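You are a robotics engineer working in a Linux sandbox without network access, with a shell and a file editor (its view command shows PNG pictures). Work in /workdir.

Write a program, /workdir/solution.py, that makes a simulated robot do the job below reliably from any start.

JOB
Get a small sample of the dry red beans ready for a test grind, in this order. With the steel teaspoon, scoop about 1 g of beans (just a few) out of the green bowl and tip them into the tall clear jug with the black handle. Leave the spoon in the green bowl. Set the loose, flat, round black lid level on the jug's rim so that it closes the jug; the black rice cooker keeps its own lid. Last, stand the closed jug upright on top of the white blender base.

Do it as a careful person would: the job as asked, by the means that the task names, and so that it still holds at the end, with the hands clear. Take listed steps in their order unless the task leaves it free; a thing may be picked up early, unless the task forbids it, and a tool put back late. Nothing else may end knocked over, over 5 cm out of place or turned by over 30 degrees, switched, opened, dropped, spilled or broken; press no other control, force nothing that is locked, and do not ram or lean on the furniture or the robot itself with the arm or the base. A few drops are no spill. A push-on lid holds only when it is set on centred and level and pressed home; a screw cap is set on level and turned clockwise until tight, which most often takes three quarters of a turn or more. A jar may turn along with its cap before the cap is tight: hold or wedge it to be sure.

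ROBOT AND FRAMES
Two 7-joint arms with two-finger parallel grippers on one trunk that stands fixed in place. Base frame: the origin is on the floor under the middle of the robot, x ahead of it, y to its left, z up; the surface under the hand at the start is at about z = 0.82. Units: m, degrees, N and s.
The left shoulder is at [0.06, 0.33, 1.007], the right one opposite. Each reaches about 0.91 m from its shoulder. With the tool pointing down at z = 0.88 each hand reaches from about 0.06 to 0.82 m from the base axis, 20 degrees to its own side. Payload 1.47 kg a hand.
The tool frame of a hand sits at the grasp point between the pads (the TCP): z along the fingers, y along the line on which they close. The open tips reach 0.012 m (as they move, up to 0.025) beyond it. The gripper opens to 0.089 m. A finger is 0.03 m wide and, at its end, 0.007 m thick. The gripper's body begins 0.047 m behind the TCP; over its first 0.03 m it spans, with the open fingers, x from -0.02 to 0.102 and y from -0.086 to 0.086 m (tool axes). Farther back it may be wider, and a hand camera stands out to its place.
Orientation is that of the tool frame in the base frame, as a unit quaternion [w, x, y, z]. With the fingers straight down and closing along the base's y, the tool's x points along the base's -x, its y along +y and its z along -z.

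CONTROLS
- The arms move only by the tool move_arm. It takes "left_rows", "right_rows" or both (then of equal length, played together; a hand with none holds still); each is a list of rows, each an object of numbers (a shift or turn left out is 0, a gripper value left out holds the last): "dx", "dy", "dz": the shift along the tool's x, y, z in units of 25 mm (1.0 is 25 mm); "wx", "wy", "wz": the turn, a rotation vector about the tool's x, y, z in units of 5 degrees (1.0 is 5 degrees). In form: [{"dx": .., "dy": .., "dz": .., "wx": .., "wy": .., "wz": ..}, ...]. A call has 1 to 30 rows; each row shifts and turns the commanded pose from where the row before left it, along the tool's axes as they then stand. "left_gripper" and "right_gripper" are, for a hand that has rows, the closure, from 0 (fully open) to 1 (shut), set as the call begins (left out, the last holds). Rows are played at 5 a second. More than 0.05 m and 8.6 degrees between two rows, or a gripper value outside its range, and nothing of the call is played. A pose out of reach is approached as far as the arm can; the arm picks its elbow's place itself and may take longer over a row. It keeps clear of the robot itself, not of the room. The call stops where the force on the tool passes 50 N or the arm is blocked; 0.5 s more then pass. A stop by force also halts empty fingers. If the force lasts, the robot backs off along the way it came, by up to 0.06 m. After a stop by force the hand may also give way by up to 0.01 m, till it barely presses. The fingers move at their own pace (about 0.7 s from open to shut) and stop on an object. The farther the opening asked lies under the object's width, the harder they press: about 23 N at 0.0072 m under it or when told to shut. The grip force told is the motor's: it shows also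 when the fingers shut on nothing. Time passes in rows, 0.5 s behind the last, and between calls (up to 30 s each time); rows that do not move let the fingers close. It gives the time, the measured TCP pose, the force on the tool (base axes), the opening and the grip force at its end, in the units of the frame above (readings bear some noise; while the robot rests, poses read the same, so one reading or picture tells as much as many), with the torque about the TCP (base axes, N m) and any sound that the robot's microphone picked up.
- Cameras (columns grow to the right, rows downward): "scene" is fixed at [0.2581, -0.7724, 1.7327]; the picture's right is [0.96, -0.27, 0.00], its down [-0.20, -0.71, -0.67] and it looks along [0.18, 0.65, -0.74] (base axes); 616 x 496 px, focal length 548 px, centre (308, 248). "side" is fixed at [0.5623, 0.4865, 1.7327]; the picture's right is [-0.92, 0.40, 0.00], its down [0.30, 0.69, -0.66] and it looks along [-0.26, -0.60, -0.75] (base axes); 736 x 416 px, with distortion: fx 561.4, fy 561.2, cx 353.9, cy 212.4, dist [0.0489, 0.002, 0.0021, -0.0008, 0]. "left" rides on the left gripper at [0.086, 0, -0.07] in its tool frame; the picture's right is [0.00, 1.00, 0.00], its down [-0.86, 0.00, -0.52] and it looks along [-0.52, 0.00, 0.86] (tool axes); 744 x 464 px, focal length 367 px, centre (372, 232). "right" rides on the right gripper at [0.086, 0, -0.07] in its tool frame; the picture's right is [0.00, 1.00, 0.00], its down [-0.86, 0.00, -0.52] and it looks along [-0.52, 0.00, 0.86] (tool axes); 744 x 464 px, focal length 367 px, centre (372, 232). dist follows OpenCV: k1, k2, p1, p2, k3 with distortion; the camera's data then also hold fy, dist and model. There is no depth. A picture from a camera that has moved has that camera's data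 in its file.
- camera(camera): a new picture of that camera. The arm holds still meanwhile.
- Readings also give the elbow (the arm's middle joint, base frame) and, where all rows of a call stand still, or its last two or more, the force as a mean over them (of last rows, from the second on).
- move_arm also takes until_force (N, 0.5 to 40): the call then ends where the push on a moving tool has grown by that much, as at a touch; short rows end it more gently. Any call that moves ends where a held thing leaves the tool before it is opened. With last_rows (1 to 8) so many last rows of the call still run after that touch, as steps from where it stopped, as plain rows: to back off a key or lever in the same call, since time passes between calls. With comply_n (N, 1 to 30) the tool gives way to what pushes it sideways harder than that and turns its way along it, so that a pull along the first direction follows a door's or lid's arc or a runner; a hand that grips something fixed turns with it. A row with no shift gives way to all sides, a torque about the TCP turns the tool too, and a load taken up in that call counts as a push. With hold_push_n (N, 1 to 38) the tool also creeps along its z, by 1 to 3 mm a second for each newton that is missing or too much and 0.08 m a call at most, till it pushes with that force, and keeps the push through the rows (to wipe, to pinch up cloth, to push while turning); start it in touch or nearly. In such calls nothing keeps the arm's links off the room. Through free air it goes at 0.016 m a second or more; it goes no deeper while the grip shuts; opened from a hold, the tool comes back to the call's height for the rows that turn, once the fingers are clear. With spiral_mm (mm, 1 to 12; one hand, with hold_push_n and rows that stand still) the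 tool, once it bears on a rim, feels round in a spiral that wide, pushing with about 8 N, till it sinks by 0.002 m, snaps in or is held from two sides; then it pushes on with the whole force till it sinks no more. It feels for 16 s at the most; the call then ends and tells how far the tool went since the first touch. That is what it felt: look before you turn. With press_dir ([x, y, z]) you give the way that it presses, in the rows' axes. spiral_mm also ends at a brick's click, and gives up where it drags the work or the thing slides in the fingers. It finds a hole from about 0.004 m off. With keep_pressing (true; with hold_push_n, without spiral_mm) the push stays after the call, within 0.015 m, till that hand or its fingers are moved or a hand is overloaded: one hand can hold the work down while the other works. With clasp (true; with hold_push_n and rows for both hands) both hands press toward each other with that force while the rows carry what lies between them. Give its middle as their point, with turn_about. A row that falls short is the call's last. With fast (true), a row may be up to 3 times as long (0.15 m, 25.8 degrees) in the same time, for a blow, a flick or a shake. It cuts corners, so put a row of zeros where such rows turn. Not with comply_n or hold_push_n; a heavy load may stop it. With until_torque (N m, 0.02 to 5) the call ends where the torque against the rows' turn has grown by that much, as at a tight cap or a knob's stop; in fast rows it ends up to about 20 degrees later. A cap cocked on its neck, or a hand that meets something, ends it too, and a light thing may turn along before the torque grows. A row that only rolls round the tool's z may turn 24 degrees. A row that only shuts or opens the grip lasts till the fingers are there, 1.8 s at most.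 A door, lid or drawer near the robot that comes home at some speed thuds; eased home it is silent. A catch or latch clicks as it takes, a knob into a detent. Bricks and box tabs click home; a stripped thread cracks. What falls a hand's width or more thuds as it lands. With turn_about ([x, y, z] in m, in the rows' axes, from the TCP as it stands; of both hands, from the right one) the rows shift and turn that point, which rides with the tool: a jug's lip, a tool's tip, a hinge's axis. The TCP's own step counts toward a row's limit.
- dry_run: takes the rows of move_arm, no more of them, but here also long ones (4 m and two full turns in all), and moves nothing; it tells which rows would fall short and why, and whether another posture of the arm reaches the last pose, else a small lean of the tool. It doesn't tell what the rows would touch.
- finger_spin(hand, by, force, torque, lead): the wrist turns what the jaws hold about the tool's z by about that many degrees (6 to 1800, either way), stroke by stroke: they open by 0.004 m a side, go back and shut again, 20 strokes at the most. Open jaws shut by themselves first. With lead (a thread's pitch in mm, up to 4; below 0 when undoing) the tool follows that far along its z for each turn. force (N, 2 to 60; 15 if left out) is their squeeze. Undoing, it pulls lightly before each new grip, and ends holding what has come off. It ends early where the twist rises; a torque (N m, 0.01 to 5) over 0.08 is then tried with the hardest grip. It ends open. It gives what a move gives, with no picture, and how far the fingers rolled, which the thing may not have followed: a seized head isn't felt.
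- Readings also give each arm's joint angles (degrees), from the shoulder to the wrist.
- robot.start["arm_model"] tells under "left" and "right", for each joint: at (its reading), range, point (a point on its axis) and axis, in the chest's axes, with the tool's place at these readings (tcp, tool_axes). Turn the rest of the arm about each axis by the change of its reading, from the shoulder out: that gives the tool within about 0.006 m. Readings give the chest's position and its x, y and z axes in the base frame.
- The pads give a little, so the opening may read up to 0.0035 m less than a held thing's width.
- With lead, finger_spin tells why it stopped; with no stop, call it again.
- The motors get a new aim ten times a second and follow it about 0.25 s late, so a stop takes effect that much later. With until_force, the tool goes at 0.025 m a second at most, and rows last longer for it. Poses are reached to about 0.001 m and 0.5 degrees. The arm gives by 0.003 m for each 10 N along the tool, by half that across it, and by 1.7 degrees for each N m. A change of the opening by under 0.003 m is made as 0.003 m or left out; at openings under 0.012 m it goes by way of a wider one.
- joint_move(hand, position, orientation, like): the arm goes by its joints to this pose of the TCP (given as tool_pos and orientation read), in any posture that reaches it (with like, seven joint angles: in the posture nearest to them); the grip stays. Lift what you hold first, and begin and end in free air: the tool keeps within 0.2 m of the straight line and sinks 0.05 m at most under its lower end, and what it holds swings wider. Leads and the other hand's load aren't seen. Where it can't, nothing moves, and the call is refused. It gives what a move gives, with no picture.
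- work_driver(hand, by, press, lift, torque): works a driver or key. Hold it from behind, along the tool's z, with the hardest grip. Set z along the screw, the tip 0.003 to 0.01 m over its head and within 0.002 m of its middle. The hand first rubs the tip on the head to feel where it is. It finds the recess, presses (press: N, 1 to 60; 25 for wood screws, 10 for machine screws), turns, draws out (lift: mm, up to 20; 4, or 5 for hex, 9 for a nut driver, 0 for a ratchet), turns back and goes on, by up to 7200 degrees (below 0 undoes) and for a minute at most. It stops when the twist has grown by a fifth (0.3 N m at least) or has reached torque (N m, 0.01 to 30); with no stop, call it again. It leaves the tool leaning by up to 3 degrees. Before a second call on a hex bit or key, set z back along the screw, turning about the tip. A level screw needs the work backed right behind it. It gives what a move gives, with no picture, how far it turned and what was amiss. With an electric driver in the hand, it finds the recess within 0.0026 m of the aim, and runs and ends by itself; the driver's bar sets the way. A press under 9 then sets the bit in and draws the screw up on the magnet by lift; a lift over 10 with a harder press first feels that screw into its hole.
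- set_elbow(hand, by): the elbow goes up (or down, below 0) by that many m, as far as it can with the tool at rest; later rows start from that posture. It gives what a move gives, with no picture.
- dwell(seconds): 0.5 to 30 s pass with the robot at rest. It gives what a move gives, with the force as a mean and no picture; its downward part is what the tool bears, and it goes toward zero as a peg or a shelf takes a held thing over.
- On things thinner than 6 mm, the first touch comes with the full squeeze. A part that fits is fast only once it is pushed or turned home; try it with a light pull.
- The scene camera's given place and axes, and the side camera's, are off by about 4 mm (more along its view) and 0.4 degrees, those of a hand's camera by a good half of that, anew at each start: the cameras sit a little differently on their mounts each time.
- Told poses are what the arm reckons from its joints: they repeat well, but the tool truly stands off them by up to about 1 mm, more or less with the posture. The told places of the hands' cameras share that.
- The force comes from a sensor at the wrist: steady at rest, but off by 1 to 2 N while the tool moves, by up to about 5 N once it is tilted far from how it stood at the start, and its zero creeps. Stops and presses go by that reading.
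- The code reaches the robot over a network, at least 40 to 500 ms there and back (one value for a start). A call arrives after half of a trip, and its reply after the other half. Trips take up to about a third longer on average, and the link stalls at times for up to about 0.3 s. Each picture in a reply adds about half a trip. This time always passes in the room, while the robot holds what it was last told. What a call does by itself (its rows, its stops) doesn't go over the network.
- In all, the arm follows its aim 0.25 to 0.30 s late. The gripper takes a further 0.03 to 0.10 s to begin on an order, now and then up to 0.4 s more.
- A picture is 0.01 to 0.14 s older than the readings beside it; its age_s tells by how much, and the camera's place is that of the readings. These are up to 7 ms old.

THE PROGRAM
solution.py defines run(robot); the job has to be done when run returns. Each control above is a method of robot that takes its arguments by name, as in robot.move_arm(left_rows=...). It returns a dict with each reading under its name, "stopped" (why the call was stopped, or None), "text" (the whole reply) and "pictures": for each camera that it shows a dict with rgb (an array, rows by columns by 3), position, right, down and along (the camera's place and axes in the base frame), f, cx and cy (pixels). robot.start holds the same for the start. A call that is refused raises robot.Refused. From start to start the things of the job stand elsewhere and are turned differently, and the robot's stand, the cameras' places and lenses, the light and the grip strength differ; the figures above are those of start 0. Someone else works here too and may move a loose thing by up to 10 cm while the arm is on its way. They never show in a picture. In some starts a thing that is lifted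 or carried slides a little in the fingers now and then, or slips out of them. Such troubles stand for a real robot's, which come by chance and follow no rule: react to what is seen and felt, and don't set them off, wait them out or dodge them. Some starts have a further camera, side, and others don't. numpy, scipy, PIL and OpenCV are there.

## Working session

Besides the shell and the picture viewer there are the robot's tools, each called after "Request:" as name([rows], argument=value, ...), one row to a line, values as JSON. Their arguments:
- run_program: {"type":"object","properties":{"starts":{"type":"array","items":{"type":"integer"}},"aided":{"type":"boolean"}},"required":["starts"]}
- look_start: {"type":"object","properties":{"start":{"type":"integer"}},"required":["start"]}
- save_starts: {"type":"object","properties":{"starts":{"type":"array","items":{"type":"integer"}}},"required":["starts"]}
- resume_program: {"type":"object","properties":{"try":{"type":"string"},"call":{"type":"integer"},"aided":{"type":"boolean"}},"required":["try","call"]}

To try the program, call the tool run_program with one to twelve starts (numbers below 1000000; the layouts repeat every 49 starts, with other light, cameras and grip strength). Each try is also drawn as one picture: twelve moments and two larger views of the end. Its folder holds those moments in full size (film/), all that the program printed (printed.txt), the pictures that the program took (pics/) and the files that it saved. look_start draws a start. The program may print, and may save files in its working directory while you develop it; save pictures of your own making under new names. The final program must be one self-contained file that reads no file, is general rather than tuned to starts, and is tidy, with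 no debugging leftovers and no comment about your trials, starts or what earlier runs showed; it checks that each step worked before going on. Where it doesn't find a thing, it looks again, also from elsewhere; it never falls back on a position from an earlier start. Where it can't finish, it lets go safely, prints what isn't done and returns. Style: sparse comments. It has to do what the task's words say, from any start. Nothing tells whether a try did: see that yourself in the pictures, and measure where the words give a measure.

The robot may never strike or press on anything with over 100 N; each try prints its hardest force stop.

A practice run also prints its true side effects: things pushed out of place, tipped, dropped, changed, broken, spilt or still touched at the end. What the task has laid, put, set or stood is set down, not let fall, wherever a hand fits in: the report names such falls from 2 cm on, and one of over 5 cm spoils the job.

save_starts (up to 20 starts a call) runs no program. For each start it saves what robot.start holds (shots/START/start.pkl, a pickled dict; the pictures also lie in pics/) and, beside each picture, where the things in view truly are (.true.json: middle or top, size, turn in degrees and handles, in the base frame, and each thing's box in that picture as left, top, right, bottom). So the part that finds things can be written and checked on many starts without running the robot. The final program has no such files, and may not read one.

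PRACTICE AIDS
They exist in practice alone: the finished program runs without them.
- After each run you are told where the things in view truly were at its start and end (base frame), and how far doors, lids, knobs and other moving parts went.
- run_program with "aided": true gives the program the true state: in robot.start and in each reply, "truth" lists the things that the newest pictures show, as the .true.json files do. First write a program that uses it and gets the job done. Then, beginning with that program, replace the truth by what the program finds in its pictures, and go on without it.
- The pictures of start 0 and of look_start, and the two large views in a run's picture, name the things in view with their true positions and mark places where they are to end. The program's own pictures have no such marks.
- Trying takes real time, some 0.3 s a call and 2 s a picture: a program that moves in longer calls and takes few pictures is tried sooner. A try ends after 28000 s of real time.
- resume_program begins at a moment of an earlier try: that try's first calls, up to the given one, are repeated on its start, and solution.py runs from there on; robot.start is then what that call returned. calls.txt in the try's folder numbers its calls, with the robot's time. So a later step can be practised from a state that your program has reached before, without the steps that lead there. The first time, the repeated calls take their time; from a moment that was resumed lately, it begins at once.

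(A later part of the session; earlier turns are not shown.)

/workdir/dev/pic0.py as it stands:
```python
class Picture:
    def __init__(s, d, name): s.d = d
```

View /workdir/tmp/m.png

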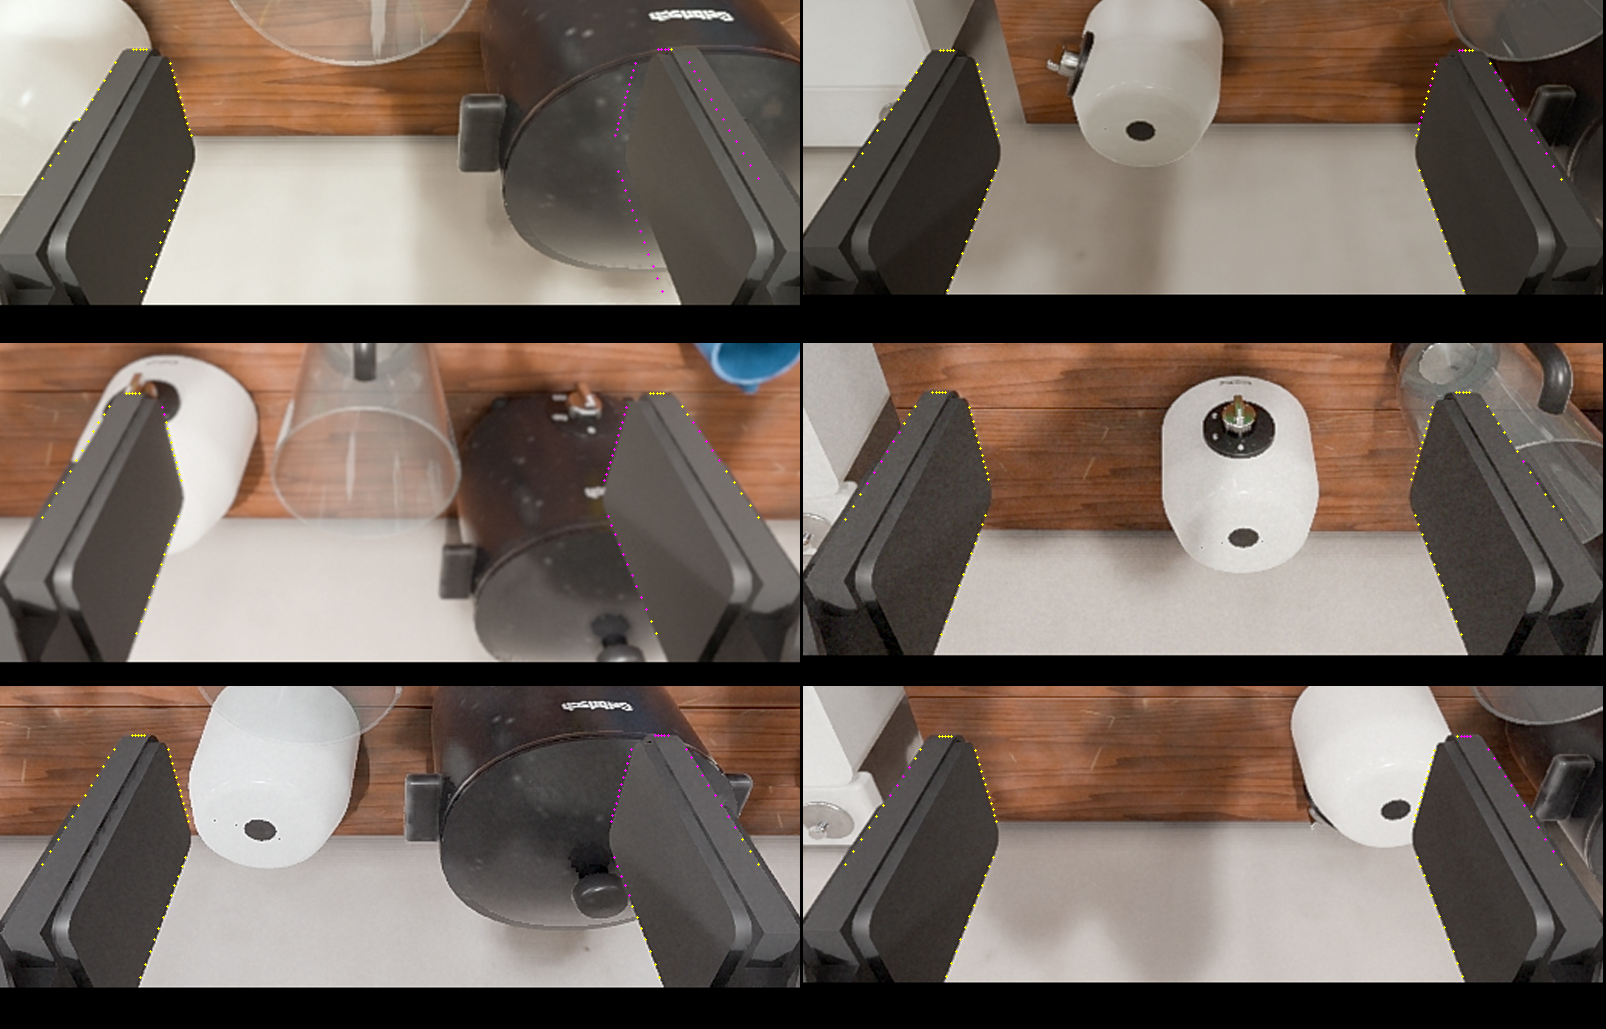

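```bash
cd /workdir && ls . src dev runs && cat src/a_geom.py && cat build.sh
```

```text
.:
build.sh
dev
pics
runs
shots
solution.py
src
start0
tmp

dev:
base.py
common.py
e1.py
e2.py
e3.py
e4.py
e5.py
e6.py
e7.py
e8.py
fake.py
kin.py
lib.py
log.py
mont.py
pic0.py
simple.py
tr.py
util.py

runs:
004_start0
005_start0
006_start0
006_start49
007_start0
007_start1
007_start15
007_start22
007_start35
007_start38
007_start4
007_start49
007_start5
007_start50
007_start8
007_start9
008_start0
008_start24
008_start42
008_start49
008_start8
008_start9
009_start0
009_start49
010_start49
010_start8
011_start49
012_start15
012_start24
012_start49
012_start8
012_start9
013_start24
013_start28
013_start49
013_start8
013_start9
013_start98

src:
a_geom.py
b_plan.py
c_rig.py
d_see.py
"""Spoon a few beans into the blender jug, close the jug and stand it on the blender base."""
import cv2
import numpy as np
from scipy import ndimage
from scipy.optimize import least_squares
from scipy.spatial.transform import Rotation

HANDS = ("left", "right")
UP = np.array([0.0, 0.0, 1.0])
TABLE = 0.82
CUPBOARD_FRONT, CUPBOARD_UNDERSIDE = 0.47, 1.42
CAMERA_AT = np.array([0.086, 0.0, -0.07])
CAMERA_AXES = np.array([[0.0, -0.8563, -0.5165], [1.0, 0.0, 0.0], [0.0, -0.5165, 0.8563]])

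# Sizes in m. Round things are rings of (radius, height); the spoon is (length, half width, height) as it lies.
BOWL_R, BOWL_H = 0.069, 0.061
BOWL_SHAPE = [(0.036, 0.0), (0.057, 0.02), (0.062, 0.03), (0.065, 0.04), (BOWL_R, BOWL_H)]
JUG_R, JUG_H, CONE = 0.068, 0.205, (0.028, 0.03)
HANDLE_R, HANDLE_BAR = 0.108, 0.0085
HANDLE_LINE = [(0.078, 0.182), (0.095, 0.18), (0.105, 0.173), (HANDLE_R, 0.162), (HANDLE_R, 0.105), (0.103, 0.093), (0.075, 0.079)]
LID_R, LID_H, KNOB_R, LID_SEAT = 0.073, 0.039, 0.026, 0.193
LID_SHAPE = [(LID_R, 0.012), (LID_R, 0.018), (0.06, 0.023), (KNOB_R, LID_H)]
BASE_R, BASE_H, DRIVE = 0.085, 0.150, (0.015, 0.15)
BASE_SHAPE = [(BASE_R, 0.005), (0.08, 0.06), (0.066, 0.14), (0.055, BASE_H)]
SPOON_SHAPE = [(-0.069, 0.002, 0.004), (-0.065, 0.0045, 0.003), (-0.05, 0.005, 0.002), (-0.02, 0.004, 0.006), (0.018, 0.0025, 0.0115),
               (0.024, 0.003, 0.0115), (0.028, 0.008, 0.0105), (0.035, 0.0128, 0.009), (0.044, 0.0145, 0.0085),
               (0.054, 0.013, 0.0085), (0.063, 0.009, 0.0085), (0.069, 0.003, 0.0085)]
MUG_R, MUG_H = 0.039, 0.095
COOKER_R, COOKER_H = 0.12, 0.20


class Trouble(Exception):
    """A step did not work out."""


# ---------------------------------------------------------------- geometry

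def unit(v):
    v = np.asarray(v, float)
    return v / np.linalg.norm(v)


def turn(axis, degrees):
    return Rotation.from_rotvec(unit(axis) * np.radians(degrees)).as_matrix()


def heading(degrees):
    a = np.radians(degrees)
    return np.stack([np.cos(a), np.sin(a), np.zeros_like(a)], -1)


def bearing(v):
    return float(np.degrees(np.arctan2(v[1], v[0])))


def wrap(degrees):
    return (degrees + 180) % 360 - 180


def at(xy, height):
    return np.array([xy[0], xy[1], TABLE + height])


def attitude(yaw, pitch=0.0, roll=0.0):
    """Axes with x toward yaw, dipped by pitch and rolled about itself."""
    return turn(UP, yaw) @ turn([0, 1, 0], pitch) @ turn([1, 0, 0], roll)


def pointing(yaw, lean=0.0):
    """Fingers down, the camera on the side of yaw, the fingers swung by lean toward yaw."""
    return attitude(yaw, -lean) @ np.diag([1.0, -1.0, -1.0])


def angle_between(a, b):
    return float(np.degrees(Rotation.from_matrix(a.T @ b).magnitude()))


def subdivide(poses, step, degrees):
    out = [poses[0]]
    for (p0, r0), (p1, r1) in zip(poses, poses[1:]):
        w = Rotation.from_matrix(r0.T @ r1).as_rotvec()
        n = int(max(np.linalg.norm(p1 - p0) / step, np.degrees(np.linalg.norm(w)) / degrees) - 1e-6) + 1
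        out += [(p0 + t * (p1 - p0), r0 @ Rotation.from_rotvec(t * w).as_matrix()) for t in np.arange(1, n + 1) / n]
    return out


def finger_tip(opening):
    return 0.025 - 1.65 * opening ** 2


def raised(pose, height):
    return pose[0] + height * UP, pose[1]


def backed(pose, distance):
    return pose[0] - distance * pose[1][:, 2], pose[1]


#!/bin/bash
# dev build: ./build.sh dev/eN.py
cd /workdir; cat src/a_geom.py src/b_plan.py src/c_rig.py dev/log.py dev/pic0.py "$@" > solution.py
```

```bash
cd /workdir && cat src/b_plan.py src/c_rig.py
```

```text
# ---------------------------------------------------------------- arm model and collisions

class Chain:
    """Kinematics of one arm, for many postures at once."""

    def __init__(self, model, chest):
        self.zero = np.radians(model["at"])
        self.low, self.high = np.radians(model["range"]).T
        self.points = np.array(model["point"]) + chest
        self.axes = np.array([unit(a) for a in model["axis"]])
        self.cross = np.array([np.cross(np.eye(3), a) for a in self.axes])
        self.tcp = np.array(model["tcp"]) + chest
        self.tool = Rotation.from_matrix(np.array(model["tool_axes"]).T).as_matrix()

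    def forward(self, q):
        n = len(q)
        rot, shift = np.tile(np.eye(3), (n, 1, 1)), np.zeros((n, 3))
        points, axes = np.empty((n, 7, 3)), np.empty((n, 7, 3))
        for i, k in enumerate(self.cross):
            points[:, i], axes[:, i] = rot @ self.points[i] + shift, rot @ self.axes[i]
            a = (q[:, i] - self.zero[i])[:, None, None]
            rot = rot @ (np.eye(3) + np.sin(a) * k + (1 - np.cos(a)) * (k @ k))
            shift = points[:, i] - rot @ self.points[i]
        return rot @ self.tcp + shift, rot @ self.tool, points, axes

    def solve(self, q, pose, steps):
        """Least-motion steps toward a pose, as the arm itself takes them."""
        for _ in range(steps):
            tcp, rot, points, axes = self.forward(q)
            miss = np.c_[pose[0] - tcp, 0.3 * Rotation.from_matrix(pose[1] @ rot.transpose(0, 2, 1)).as_rotvec()]
            jac = np.concatenate([np.cross(axes, tcp[:, None] - points), 0.3 * axes], 2)
            dq = (jac @ np.linalg.solve(jac.transpose(0, 2, 1) @ jac + 1e-5 * np.eye(6), miss[..., None]))[..., 0]
            q = np.clip(q + dq / np.maximum(1, np.abs(dq).max(1, keepdims=True) / 0.4), self.low, self.high)
        return q, np.linalg.norm(miss, axis=1)

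    def balls(self, q):
        """Balls round the links (4 of the upper arm, 3 of the elbow, 8 of forearm and wrist), and the tool's pose."""
        tcp, rot, points, axes = self.forward(q)
        shoulder, upper, elbow, wrist = points[:, 0], points[:, 2], points[:, 3], points[:, 4]
        fore = wrist + axes[:, 4] * np.sum((elbow - wrist) * axes[:, 4], 1, keepdims=True)
        centres = [shoulder + t * (upper - shoulder) for t in (0.0, 0.3, 0.6, 0.9)]
        centres += [elbow + 0.04 * axes[:, 3], elbow - 0.04 * axes[:, 3], fore]
        centres += [fore + t * (wrist - fore) for t in (0.25, 0.5, 0.75, 1.0)]
        centres += [wrist + 0.055 * axes[:, 5], wrist - 0.055 * axes[:, 5]]
        centres += [tcp - d * rot[:, :, 2] for d in (0.255, 0.21)]
        radii = [0.085, 0.075, 0.06, 0.055, 0.06, 0.06, 0.06, 0.055, 0.06, 0.07, 0.05, 0.042, 0.042, 0.045, 0.043]
        return np.stack(centres, 1), np.array(radii), tcp, rot


def hand_balls(opening):
    """Rows of x, y, z, radius in the tool frame; the first FINGER_BALLS are the fingers."""
    tip = 0.016 - 1.4 * opening ** 2
    sides = (-1, 1)
    balls = [(x, s * (opening / 2 + 0.006), tip - d, 0.008) for s in sides for x in (-0.008, 0.008) for d in (0, 0.016, 0.032)]
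    for s in sides:
        balls += [(0, s * (0.02 + 0.5 * opening), -0.03 - 0.2 * opening, 0.015),
                  (0, s * (0.04 + 0.39 * opening), -0.047 - 0.25 * opening, 0.015),
                  (0.012, s * 0.04, -0.061, 0.014), (-0.012, s * 0.04, -0.061, 0.014),
                  (0, s * 0.025, -0.075, 0.029), (0, s * 0.022, -0.105, 0.033), (0, s * 0.013, -0.135, 0.038)]
    balls += [(0, 0, -0.074, 0.029), (-0.042, 0, -0.103, 0.026), (0.094, 0, -0.085, 0.022),
              (0.066, 0, -0.106, 0.011), (0.048, 0, -0.12, 0.012), (0, 0, -0.168, 0.052)]
    return np.array(balls)


FINGER_BALLS = 12


def post(xy, radius, top, bottom=0.0):
    return [xy[0], xy[1], radius, TABLE + bottom, TABLE + top]


def jug_posts(xy, yaw, closed=False):
    out = heading(yaw)[:2]
    posts = [post(xy, JUG_R, JUG_H), post(xy + HANDLE_R * out, 0.009, 0.188, 0.085)]
    posts += [post(xy + r * out, 0.01, 0.191, 0.068) for r in (0.078, 0.094)]
    if closed:
        posts += [post(xy, LID_R, JUG_H + 0.02, JUG_H - 0.005), post(xy, KNOB_R, JUG_H + LID_H, JUG_H)]
    return posts


def post_gap(centres, radii, posts):
    """Least distance from each set of balls to upright cylinders."""
    if not len(posts):
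        return np.ones(centres.shape[:-2])
    posts = np.asarray(posts, np.float32)
    c = centres[..., None, :].astype(np.float32)
    out = np.hypot(c[..., 0] - posts[:, 0], c[..., 1] - posts[:, 1]) - posts[:, 2]
    over = np.maximum(c[..., 2] - posts[:, 4], posts[:, 3] - c[..., 2])
    gap = np.hypot(np.maximum(out, 0), np.maximum(over, 0)) + np.minimum(np.maximum(out, over), 0)
    return (gap.min(-1) - radii).min(-1)


def cupboard_gap(centres, radii):
    ahead, under = CUPBOARD_FRONT - centres[..., 0], CUPBOARD_UNDERSIDE - centres[..., 2]
    gap = np.hypot(np.maximum(ahead, 0), np.maximum(under, 0)) + np.minimum(np.maximum(ahead, under), 0)
    return (gap - radii).min(-1)


def ball_gap(a, ra, b, rb):
    square = np.sum(a * a, -1)[..., :, None] + np.sum(b * b, -1)[..., None, :] - 2 * a @ np.swapaxes(b, -1, -2)
    return (np.sqrt(np.maximum(square, 0)) - ra[:, None] - rb).min((-1, -2))


def placed(balls, tcp, rot):
    return tcp[:, None] + balls[:, :3] @ rot.transpose(0, 2, 1)


class Planner:
    """Judges and finds postures and ways for one arm. Scores are margins: 1 is ample, under 0 a collision."""

    STAND = [[0.06, 0.33, 0.065, 0.7, 1.0], [0.06, -0.33, 0.065, 0.7, 1.0], [-0.02, 0.0, 0.035, 0.7, 2.0]]

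    def __init__(self, chain, things, other, opening, load=None, touch=()):
        self.chain, self.other = chain, other
        self.posts = [p for posts in things.values() for p in posts]
        self.untouched = [p for name, posts in things.items() if name not in touch for p in posts]
        self.hand = hand_balls(opening)
        self.tips = self.hand[:FINGER_BALLS] if load is None else np.r_[self.hand[:FINGER_BALLS], load]
        self.hand = self.hand[FINGER_BALLS:]
        self.on_table = "table" in touch

    def hand_gap(self, tcp, rot):
        body, tips = placed(self.hand, tcp, rot), placed(self.tips, tcp, rot)
        gaps = [post_gap(body, self.hand[:, 3], self.posts), post_gap(tips, self.tips[:, 3], self.untouched),
                (body[..., 2] - self.hand[:, 3]).min(-1) - TABLE]
        if not self.on_table:
            gaps.append((tips[..., 2] - self.tips[:, 3]).min(-1) - TABLE)
        return np.min(gaps, 0)

    def hand_clearance(self, poses):
        poses = subdivide(poses, 0.015, 6)
        return float(self.hand_gap(np.array([p for p, _ in poses]), np.array([r for _, r in poses])).min())

    def arm_score(self, q):
        centres, radii, tcp, rot = self.chain.balls(q)
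        coarse = np.r_[self.hand[[-1, -4, -5, -6]], [[0, 0, -0.09, 0.06], [0, 0, -0.04, 0.06]], self.tips[::3]]
        hand = placed(coarse, tcp, rot)
        far, far_r = np.concatenate([centres[:, 8:], hand], 1), np.r_[radii[8:], coarse[:, 3]]
        every, every_r = np.concatenate([centres, hand], 1), np.r_[radii, coarse[:, 3]]
        room = np.min([post_gap(centres[:, 2:], radii[2:], self.posts), cupboard_gap(every, every_r),
                       (centres[:, 4:10, 2] - radii[4:10]).min(-1) - 0.96,
                       (centres[:, 10:, 2] - radii[10:]).min(-1) - TABLE - 0.02], 0)
        robot = np.min([post_gap(far, far_r, self.STAND), post_gap(centres[:, 2:8], radii[2:8], self.STAND[2:]),
                        ball_gap(far, far_r, centres[:, :3], radii[:3]) + 0.01,
                        ball_gap(hand, coarse[:, 3], centres[:, 3:9], radii[3:9]) + 0.01,
                        ball_gap(every, every_r, *self.other) - 0.02], 0)
        limits = np.degrees(np.minimum(q - self.chain.low, self.chain.high - q)).min(1)
        return np.min([room / 0.04, robot / 0.04, (limits - 4) / 16], 0)

    def follow(self, q, poses):
        """Postures after following poses by rows, and the worst score on the way."""
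        worst = np.minimum(self.arm_score(q), 1.0)
        q = q.copy()
        for pose in subdivide(poses, 0.04, 9)[1:]:
            live = np.flatnonzero(worst > -1)
            if not len(live):
                break
            after, miss = self.chain.solve(q[live], pose, 4)
            jerk = np.degrees(np.abs(after - q[live])).max(1)
            worst[live] = np.min([worst[live], self.arm_score(after), (32 - jerk) / 12, 1.1 - miss / 0.001], 0)
            q[live] = after
        return q, worst

    def postures(self, pose, now, count=60):
        rng = np.random.default_rng(0)
        seeds = rng.uniform([-30, -60, -60, 30, -120, -20, -170], [120, 60, 60, 150, 120, 160, 170], (count, 7))
        q, miss = self.chain.solve(np.r_[[now], np.radians(seeds)], pose, 24)
        q = q[miss < 5e-4]
        return q[self.arm_score(q) > 0] if len(q) else q

    def best_posture(self, poses, now):
        """The posture at the first pose from which the rest is best followed, and its score."""
        q = self.postures(poses[0], now)
        if not len(q):
            return None, -9.0
        worst = self.follow(q, poses)[1]
        best = np.argmax(worst - 0.06 * np.abs(q - now).max(1) - 0.05 * np.abs(q[:, 2]))
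        return q[best], float(worst[best])

    def line_score(self, a, b, samples=16):
        """Score of straight joint moves from postures a to postures b."""
        a, b = np.broadcast_arrays(np.atleast_2d(a), np.atleast_2d(b))
        t = np.linspace(0, 1, samples)[:, None]
        q = (a[:, None] + t * (b - a)[:, None]).reshape(-1, 7)
        tcp, rot = self.chain.forward(q)[:2]
        score = np.minimum(self.arm_score(q), self.hand_gap(tcp, rot) / 0.04).reshape(-1, samples)
        # an end that is already tight may be left or reached, as long as the way only gets freer
        allowed = np.minimum(score[:, :1] + 3 * t.T, score[:, -1:] + 3 * (1 - t.T))
        score = np.where(score >= allowed - 0.02, np.maximum(score, 0.6), score)
        tcp = tcp.reshape(-1, samples, 3)
        stray = np.linalg.norm(tcp - tcp[:, :1] - t * (tcp[:, -1:] - tcp[:, :1]), axis=2).max(1)
        sag = np.minimum(tcp[:, 0, 2], tcp[:, -1, 2]) - tcp[..., 2].min(1)
        return np.min([score.min(1), 0.5 + (0.17 - stray) / 0.02, 0.5 + (0.035 - sag) / 0.01], 0)

    def route(self, start, goal):
        """Postures to pass on the way to goal, or None."""
        if self.line_score(start, goal, 40)[0] >= 0.5:
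            return [goal]
        rng = np.random.default_rng(1)
        length = lambda a, b: np.abs(a - b).max(-1) + 0.3 * np.abs(a - b).mean(-1)
        for spread in (0.25, 0.5, 0.8):
            via = start + rng.uniform(0.1, 0.9, (400, 1)) * (goal - start) + rng.normal(0, spread, (400, 7))
            via = np.clip(via, self.chain.low, self.chain.high)
            via = via[(self.arm_score(via) > 0.7) & (self.hand_gap(*self.chain.forward(via)[:2]) > 0.05)][:120]
            if not len(via):
                continue
            first, last = via[self.line_score(start, via) >= 0.5], via[self.line_score(via, goal) >= 0.5]
            ways = [[v] for v in first if (v == last).all(1).any()]
            ways += [[a, b] for a in first[:15] for b in last[:15]]
            ways.sort(key=lambda w: len(w) * 0.7 + sum(map(length, [start] + w, w + [goal])))
            for way in ways[:80]:
                if self.line_score([start] + way, way + [goal], 40).min() >= 0.45:
                    return way + [goal]
        return None


# ---------------------------------------------------------------- the robot

class Rig:
    """The robot's controls, its last readings and what it knows to stand on the counter."""

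    def __init__(self, robot):
        self.robot, self.state = robot, robot.start
        chest = np.array(robot.start["chest position"])
        self.chains = {h: Chain(robot.start["arm_model"][h], chest) for h in HANDS}
        self.things = {}
        self.load = {h: None for h in HANDS}

    def call(self, control, **arguments):
        reply = getattr(self.robot, control)(**arguments)
        if "left_tool_pos" in reply:
            self.state = reply
        LOG(self, control, arguments, reply)  #DEV
        return reply

    def pose(self, hand):
        w, x, y, z = self.state[hand + "_orientation"]
        return np.array(self.state[hand + "_tool_pos"]), Rotation.from_quat([x, y, z, w]).as_matrix()

    def joints(self, hand):
        return np.radians(self.state[hand + "_joint angles"])

    def opening(self, hand):
        return self.state[hand + "_gripper_width"]

    def picture(self, camera):
        return Picture(self.call("camera", camera=camera)["pictures"][camera], camera)

    def planner(self, hand, opening=None, touch=(), load=None, without=(), alone=False):
        other = HANDS[hand == "left"]
        centres, radii, tcp, rot = self.chains[other].balls(self.joints(other)[None])
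        balls = hand_balls(self.opening(other))[::3]
        balls = np.r_[balls, [[0.094, 0, -0.085, 0.03], [0, 0, -0.08, 0.06]]]
        others = np.r_[centres[0], placed(balls, tcp, rot)[0]], np.r_[radii, balls[:, 3]]
        if alone:
            others = centres[0, :1], radii[:1]
        things = {name: posts for name, posts in self.things.items() if name not in without}
        return Planner(self.chains[hand], things, others, self.opening(hand) if opening is None else opening,
                       self.load[hand] if load is None else load, touch)

    def move(self, hand, poses, step=0.04, degrees=8.0, **options):
        """Follow poses by rows; returns why it stopped, if it did."""
        poses = subdivide([self.pose(hand)] + list(poses), step, degrees)
        rows = []
        for (p0, r0), (p1, r1) in zip(poses, poses[1:]):
            values = np.r_[r0.T @ (p1 - p0) / 0.025, Rotation.from_matrix(r0.T @ r1).as_rotvec(degrees=True) / 5]
            rows.append(dict(zip(("dx", "dy", "dz", "wx", "wy", "wz"), values.tolist())))
        for part in np.array_split(np.arange(len(rows)), (len(rows) + 29) // 30):
            stopped = self.call("move_arm", **{hand + "_rows": [rows[i] for i in part]}, **options)["stopped"]
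            if stopped:
                return stopped
        return None

    def go(self, hand, *poses, **options):
        stopped = self.move(hand, poses, **options)
        if stopped or np.linalg.norm(self.pose(hand)[0] - poses[-1][0]) > 0.012:
            raise Trouble(f"the {hand} hand did not get where it should ({stopped or 'out of reach'})")

    def touch(self, hand, shift, force, step=0.004):
        """Move straight until something is felt; returns whether it was."""
        p, r = self.pose(hand)
        return bool(self.move(hand, [(p + shift, r)], step=step, until_force=force))

    def grip(self, hand, opening):
        closure = float(np.clip(1 - opening / 0.089, 0, 1))
        self.call("move_arm", **{hand + "_rows": [{"dx": 0.0}], hand + "_gripper": closure})
        return self.opening(hand)

    def weigh(self, hand, seconds=0.6):
        """Downward pull on the tool."""
        return -self.call("dwell", seconds=seconds)[hand + "_mean force"][2]

    def travel(self, hand, poses, planner=None):
        """Bring the hand through free air to the first pose, in a posture from which it can follow the rest."""
        planner = planner or self.planner(hand)
        free, now = self.planner(hand), self.joints(hand)
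        goal, score = planner.best_posture(poses, now)
        if score < 0:
            raise Trouble(f"the {hand} arm finds no clear posture")
        direct = [self.pose(hand), poses[0]]
        if free.hand_clearance(direct) >= min(0.03, free.hand_clearance(direct[:1]), free.hand_clearance(direct[1:])) - 0.002:
            there, worst = free.follow(now[None], direct)
            if min(worst[0], planner.follow(there, poses)[1][0]) >= min(0.6, score - 0.1):
                return self.go(hand, poses[0], step=0.048, degrees=8.4)
        way = free.route(now, goal)
        if way is None:
            raise Trouble(f"the {hand} arm finds no clear way")
        for q in way:
            tcp, rot = self.chains[hand].forward(q[None])[:2]
            x, y, z, w = Rotation.from_matrix(rot[0]).as_quat().tolist()
            try:
                stopped = self.call("joint_move", hand=hand, position=tcp[0].tolist(), orientation=[w, x, y, z],
                                    like=np.degrees(q).tolist())["stopped"]
            except self.robot.Refused as why:
                raise Trouble(f"the {hand} arm refused a move ({why})")
            if stopped or np.abs(self.joints(hand) - q).max() > 0.5:
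                raise Trouble(f"the {hand} arm went astray ({stopped})")

    def park(self, hand):
        side = 1 if hand == "left" else -1
        self.travel(hand, [(np.array([0.27, 0.42 * side, 1.22]), pointing(180 + 25 * side))])
```

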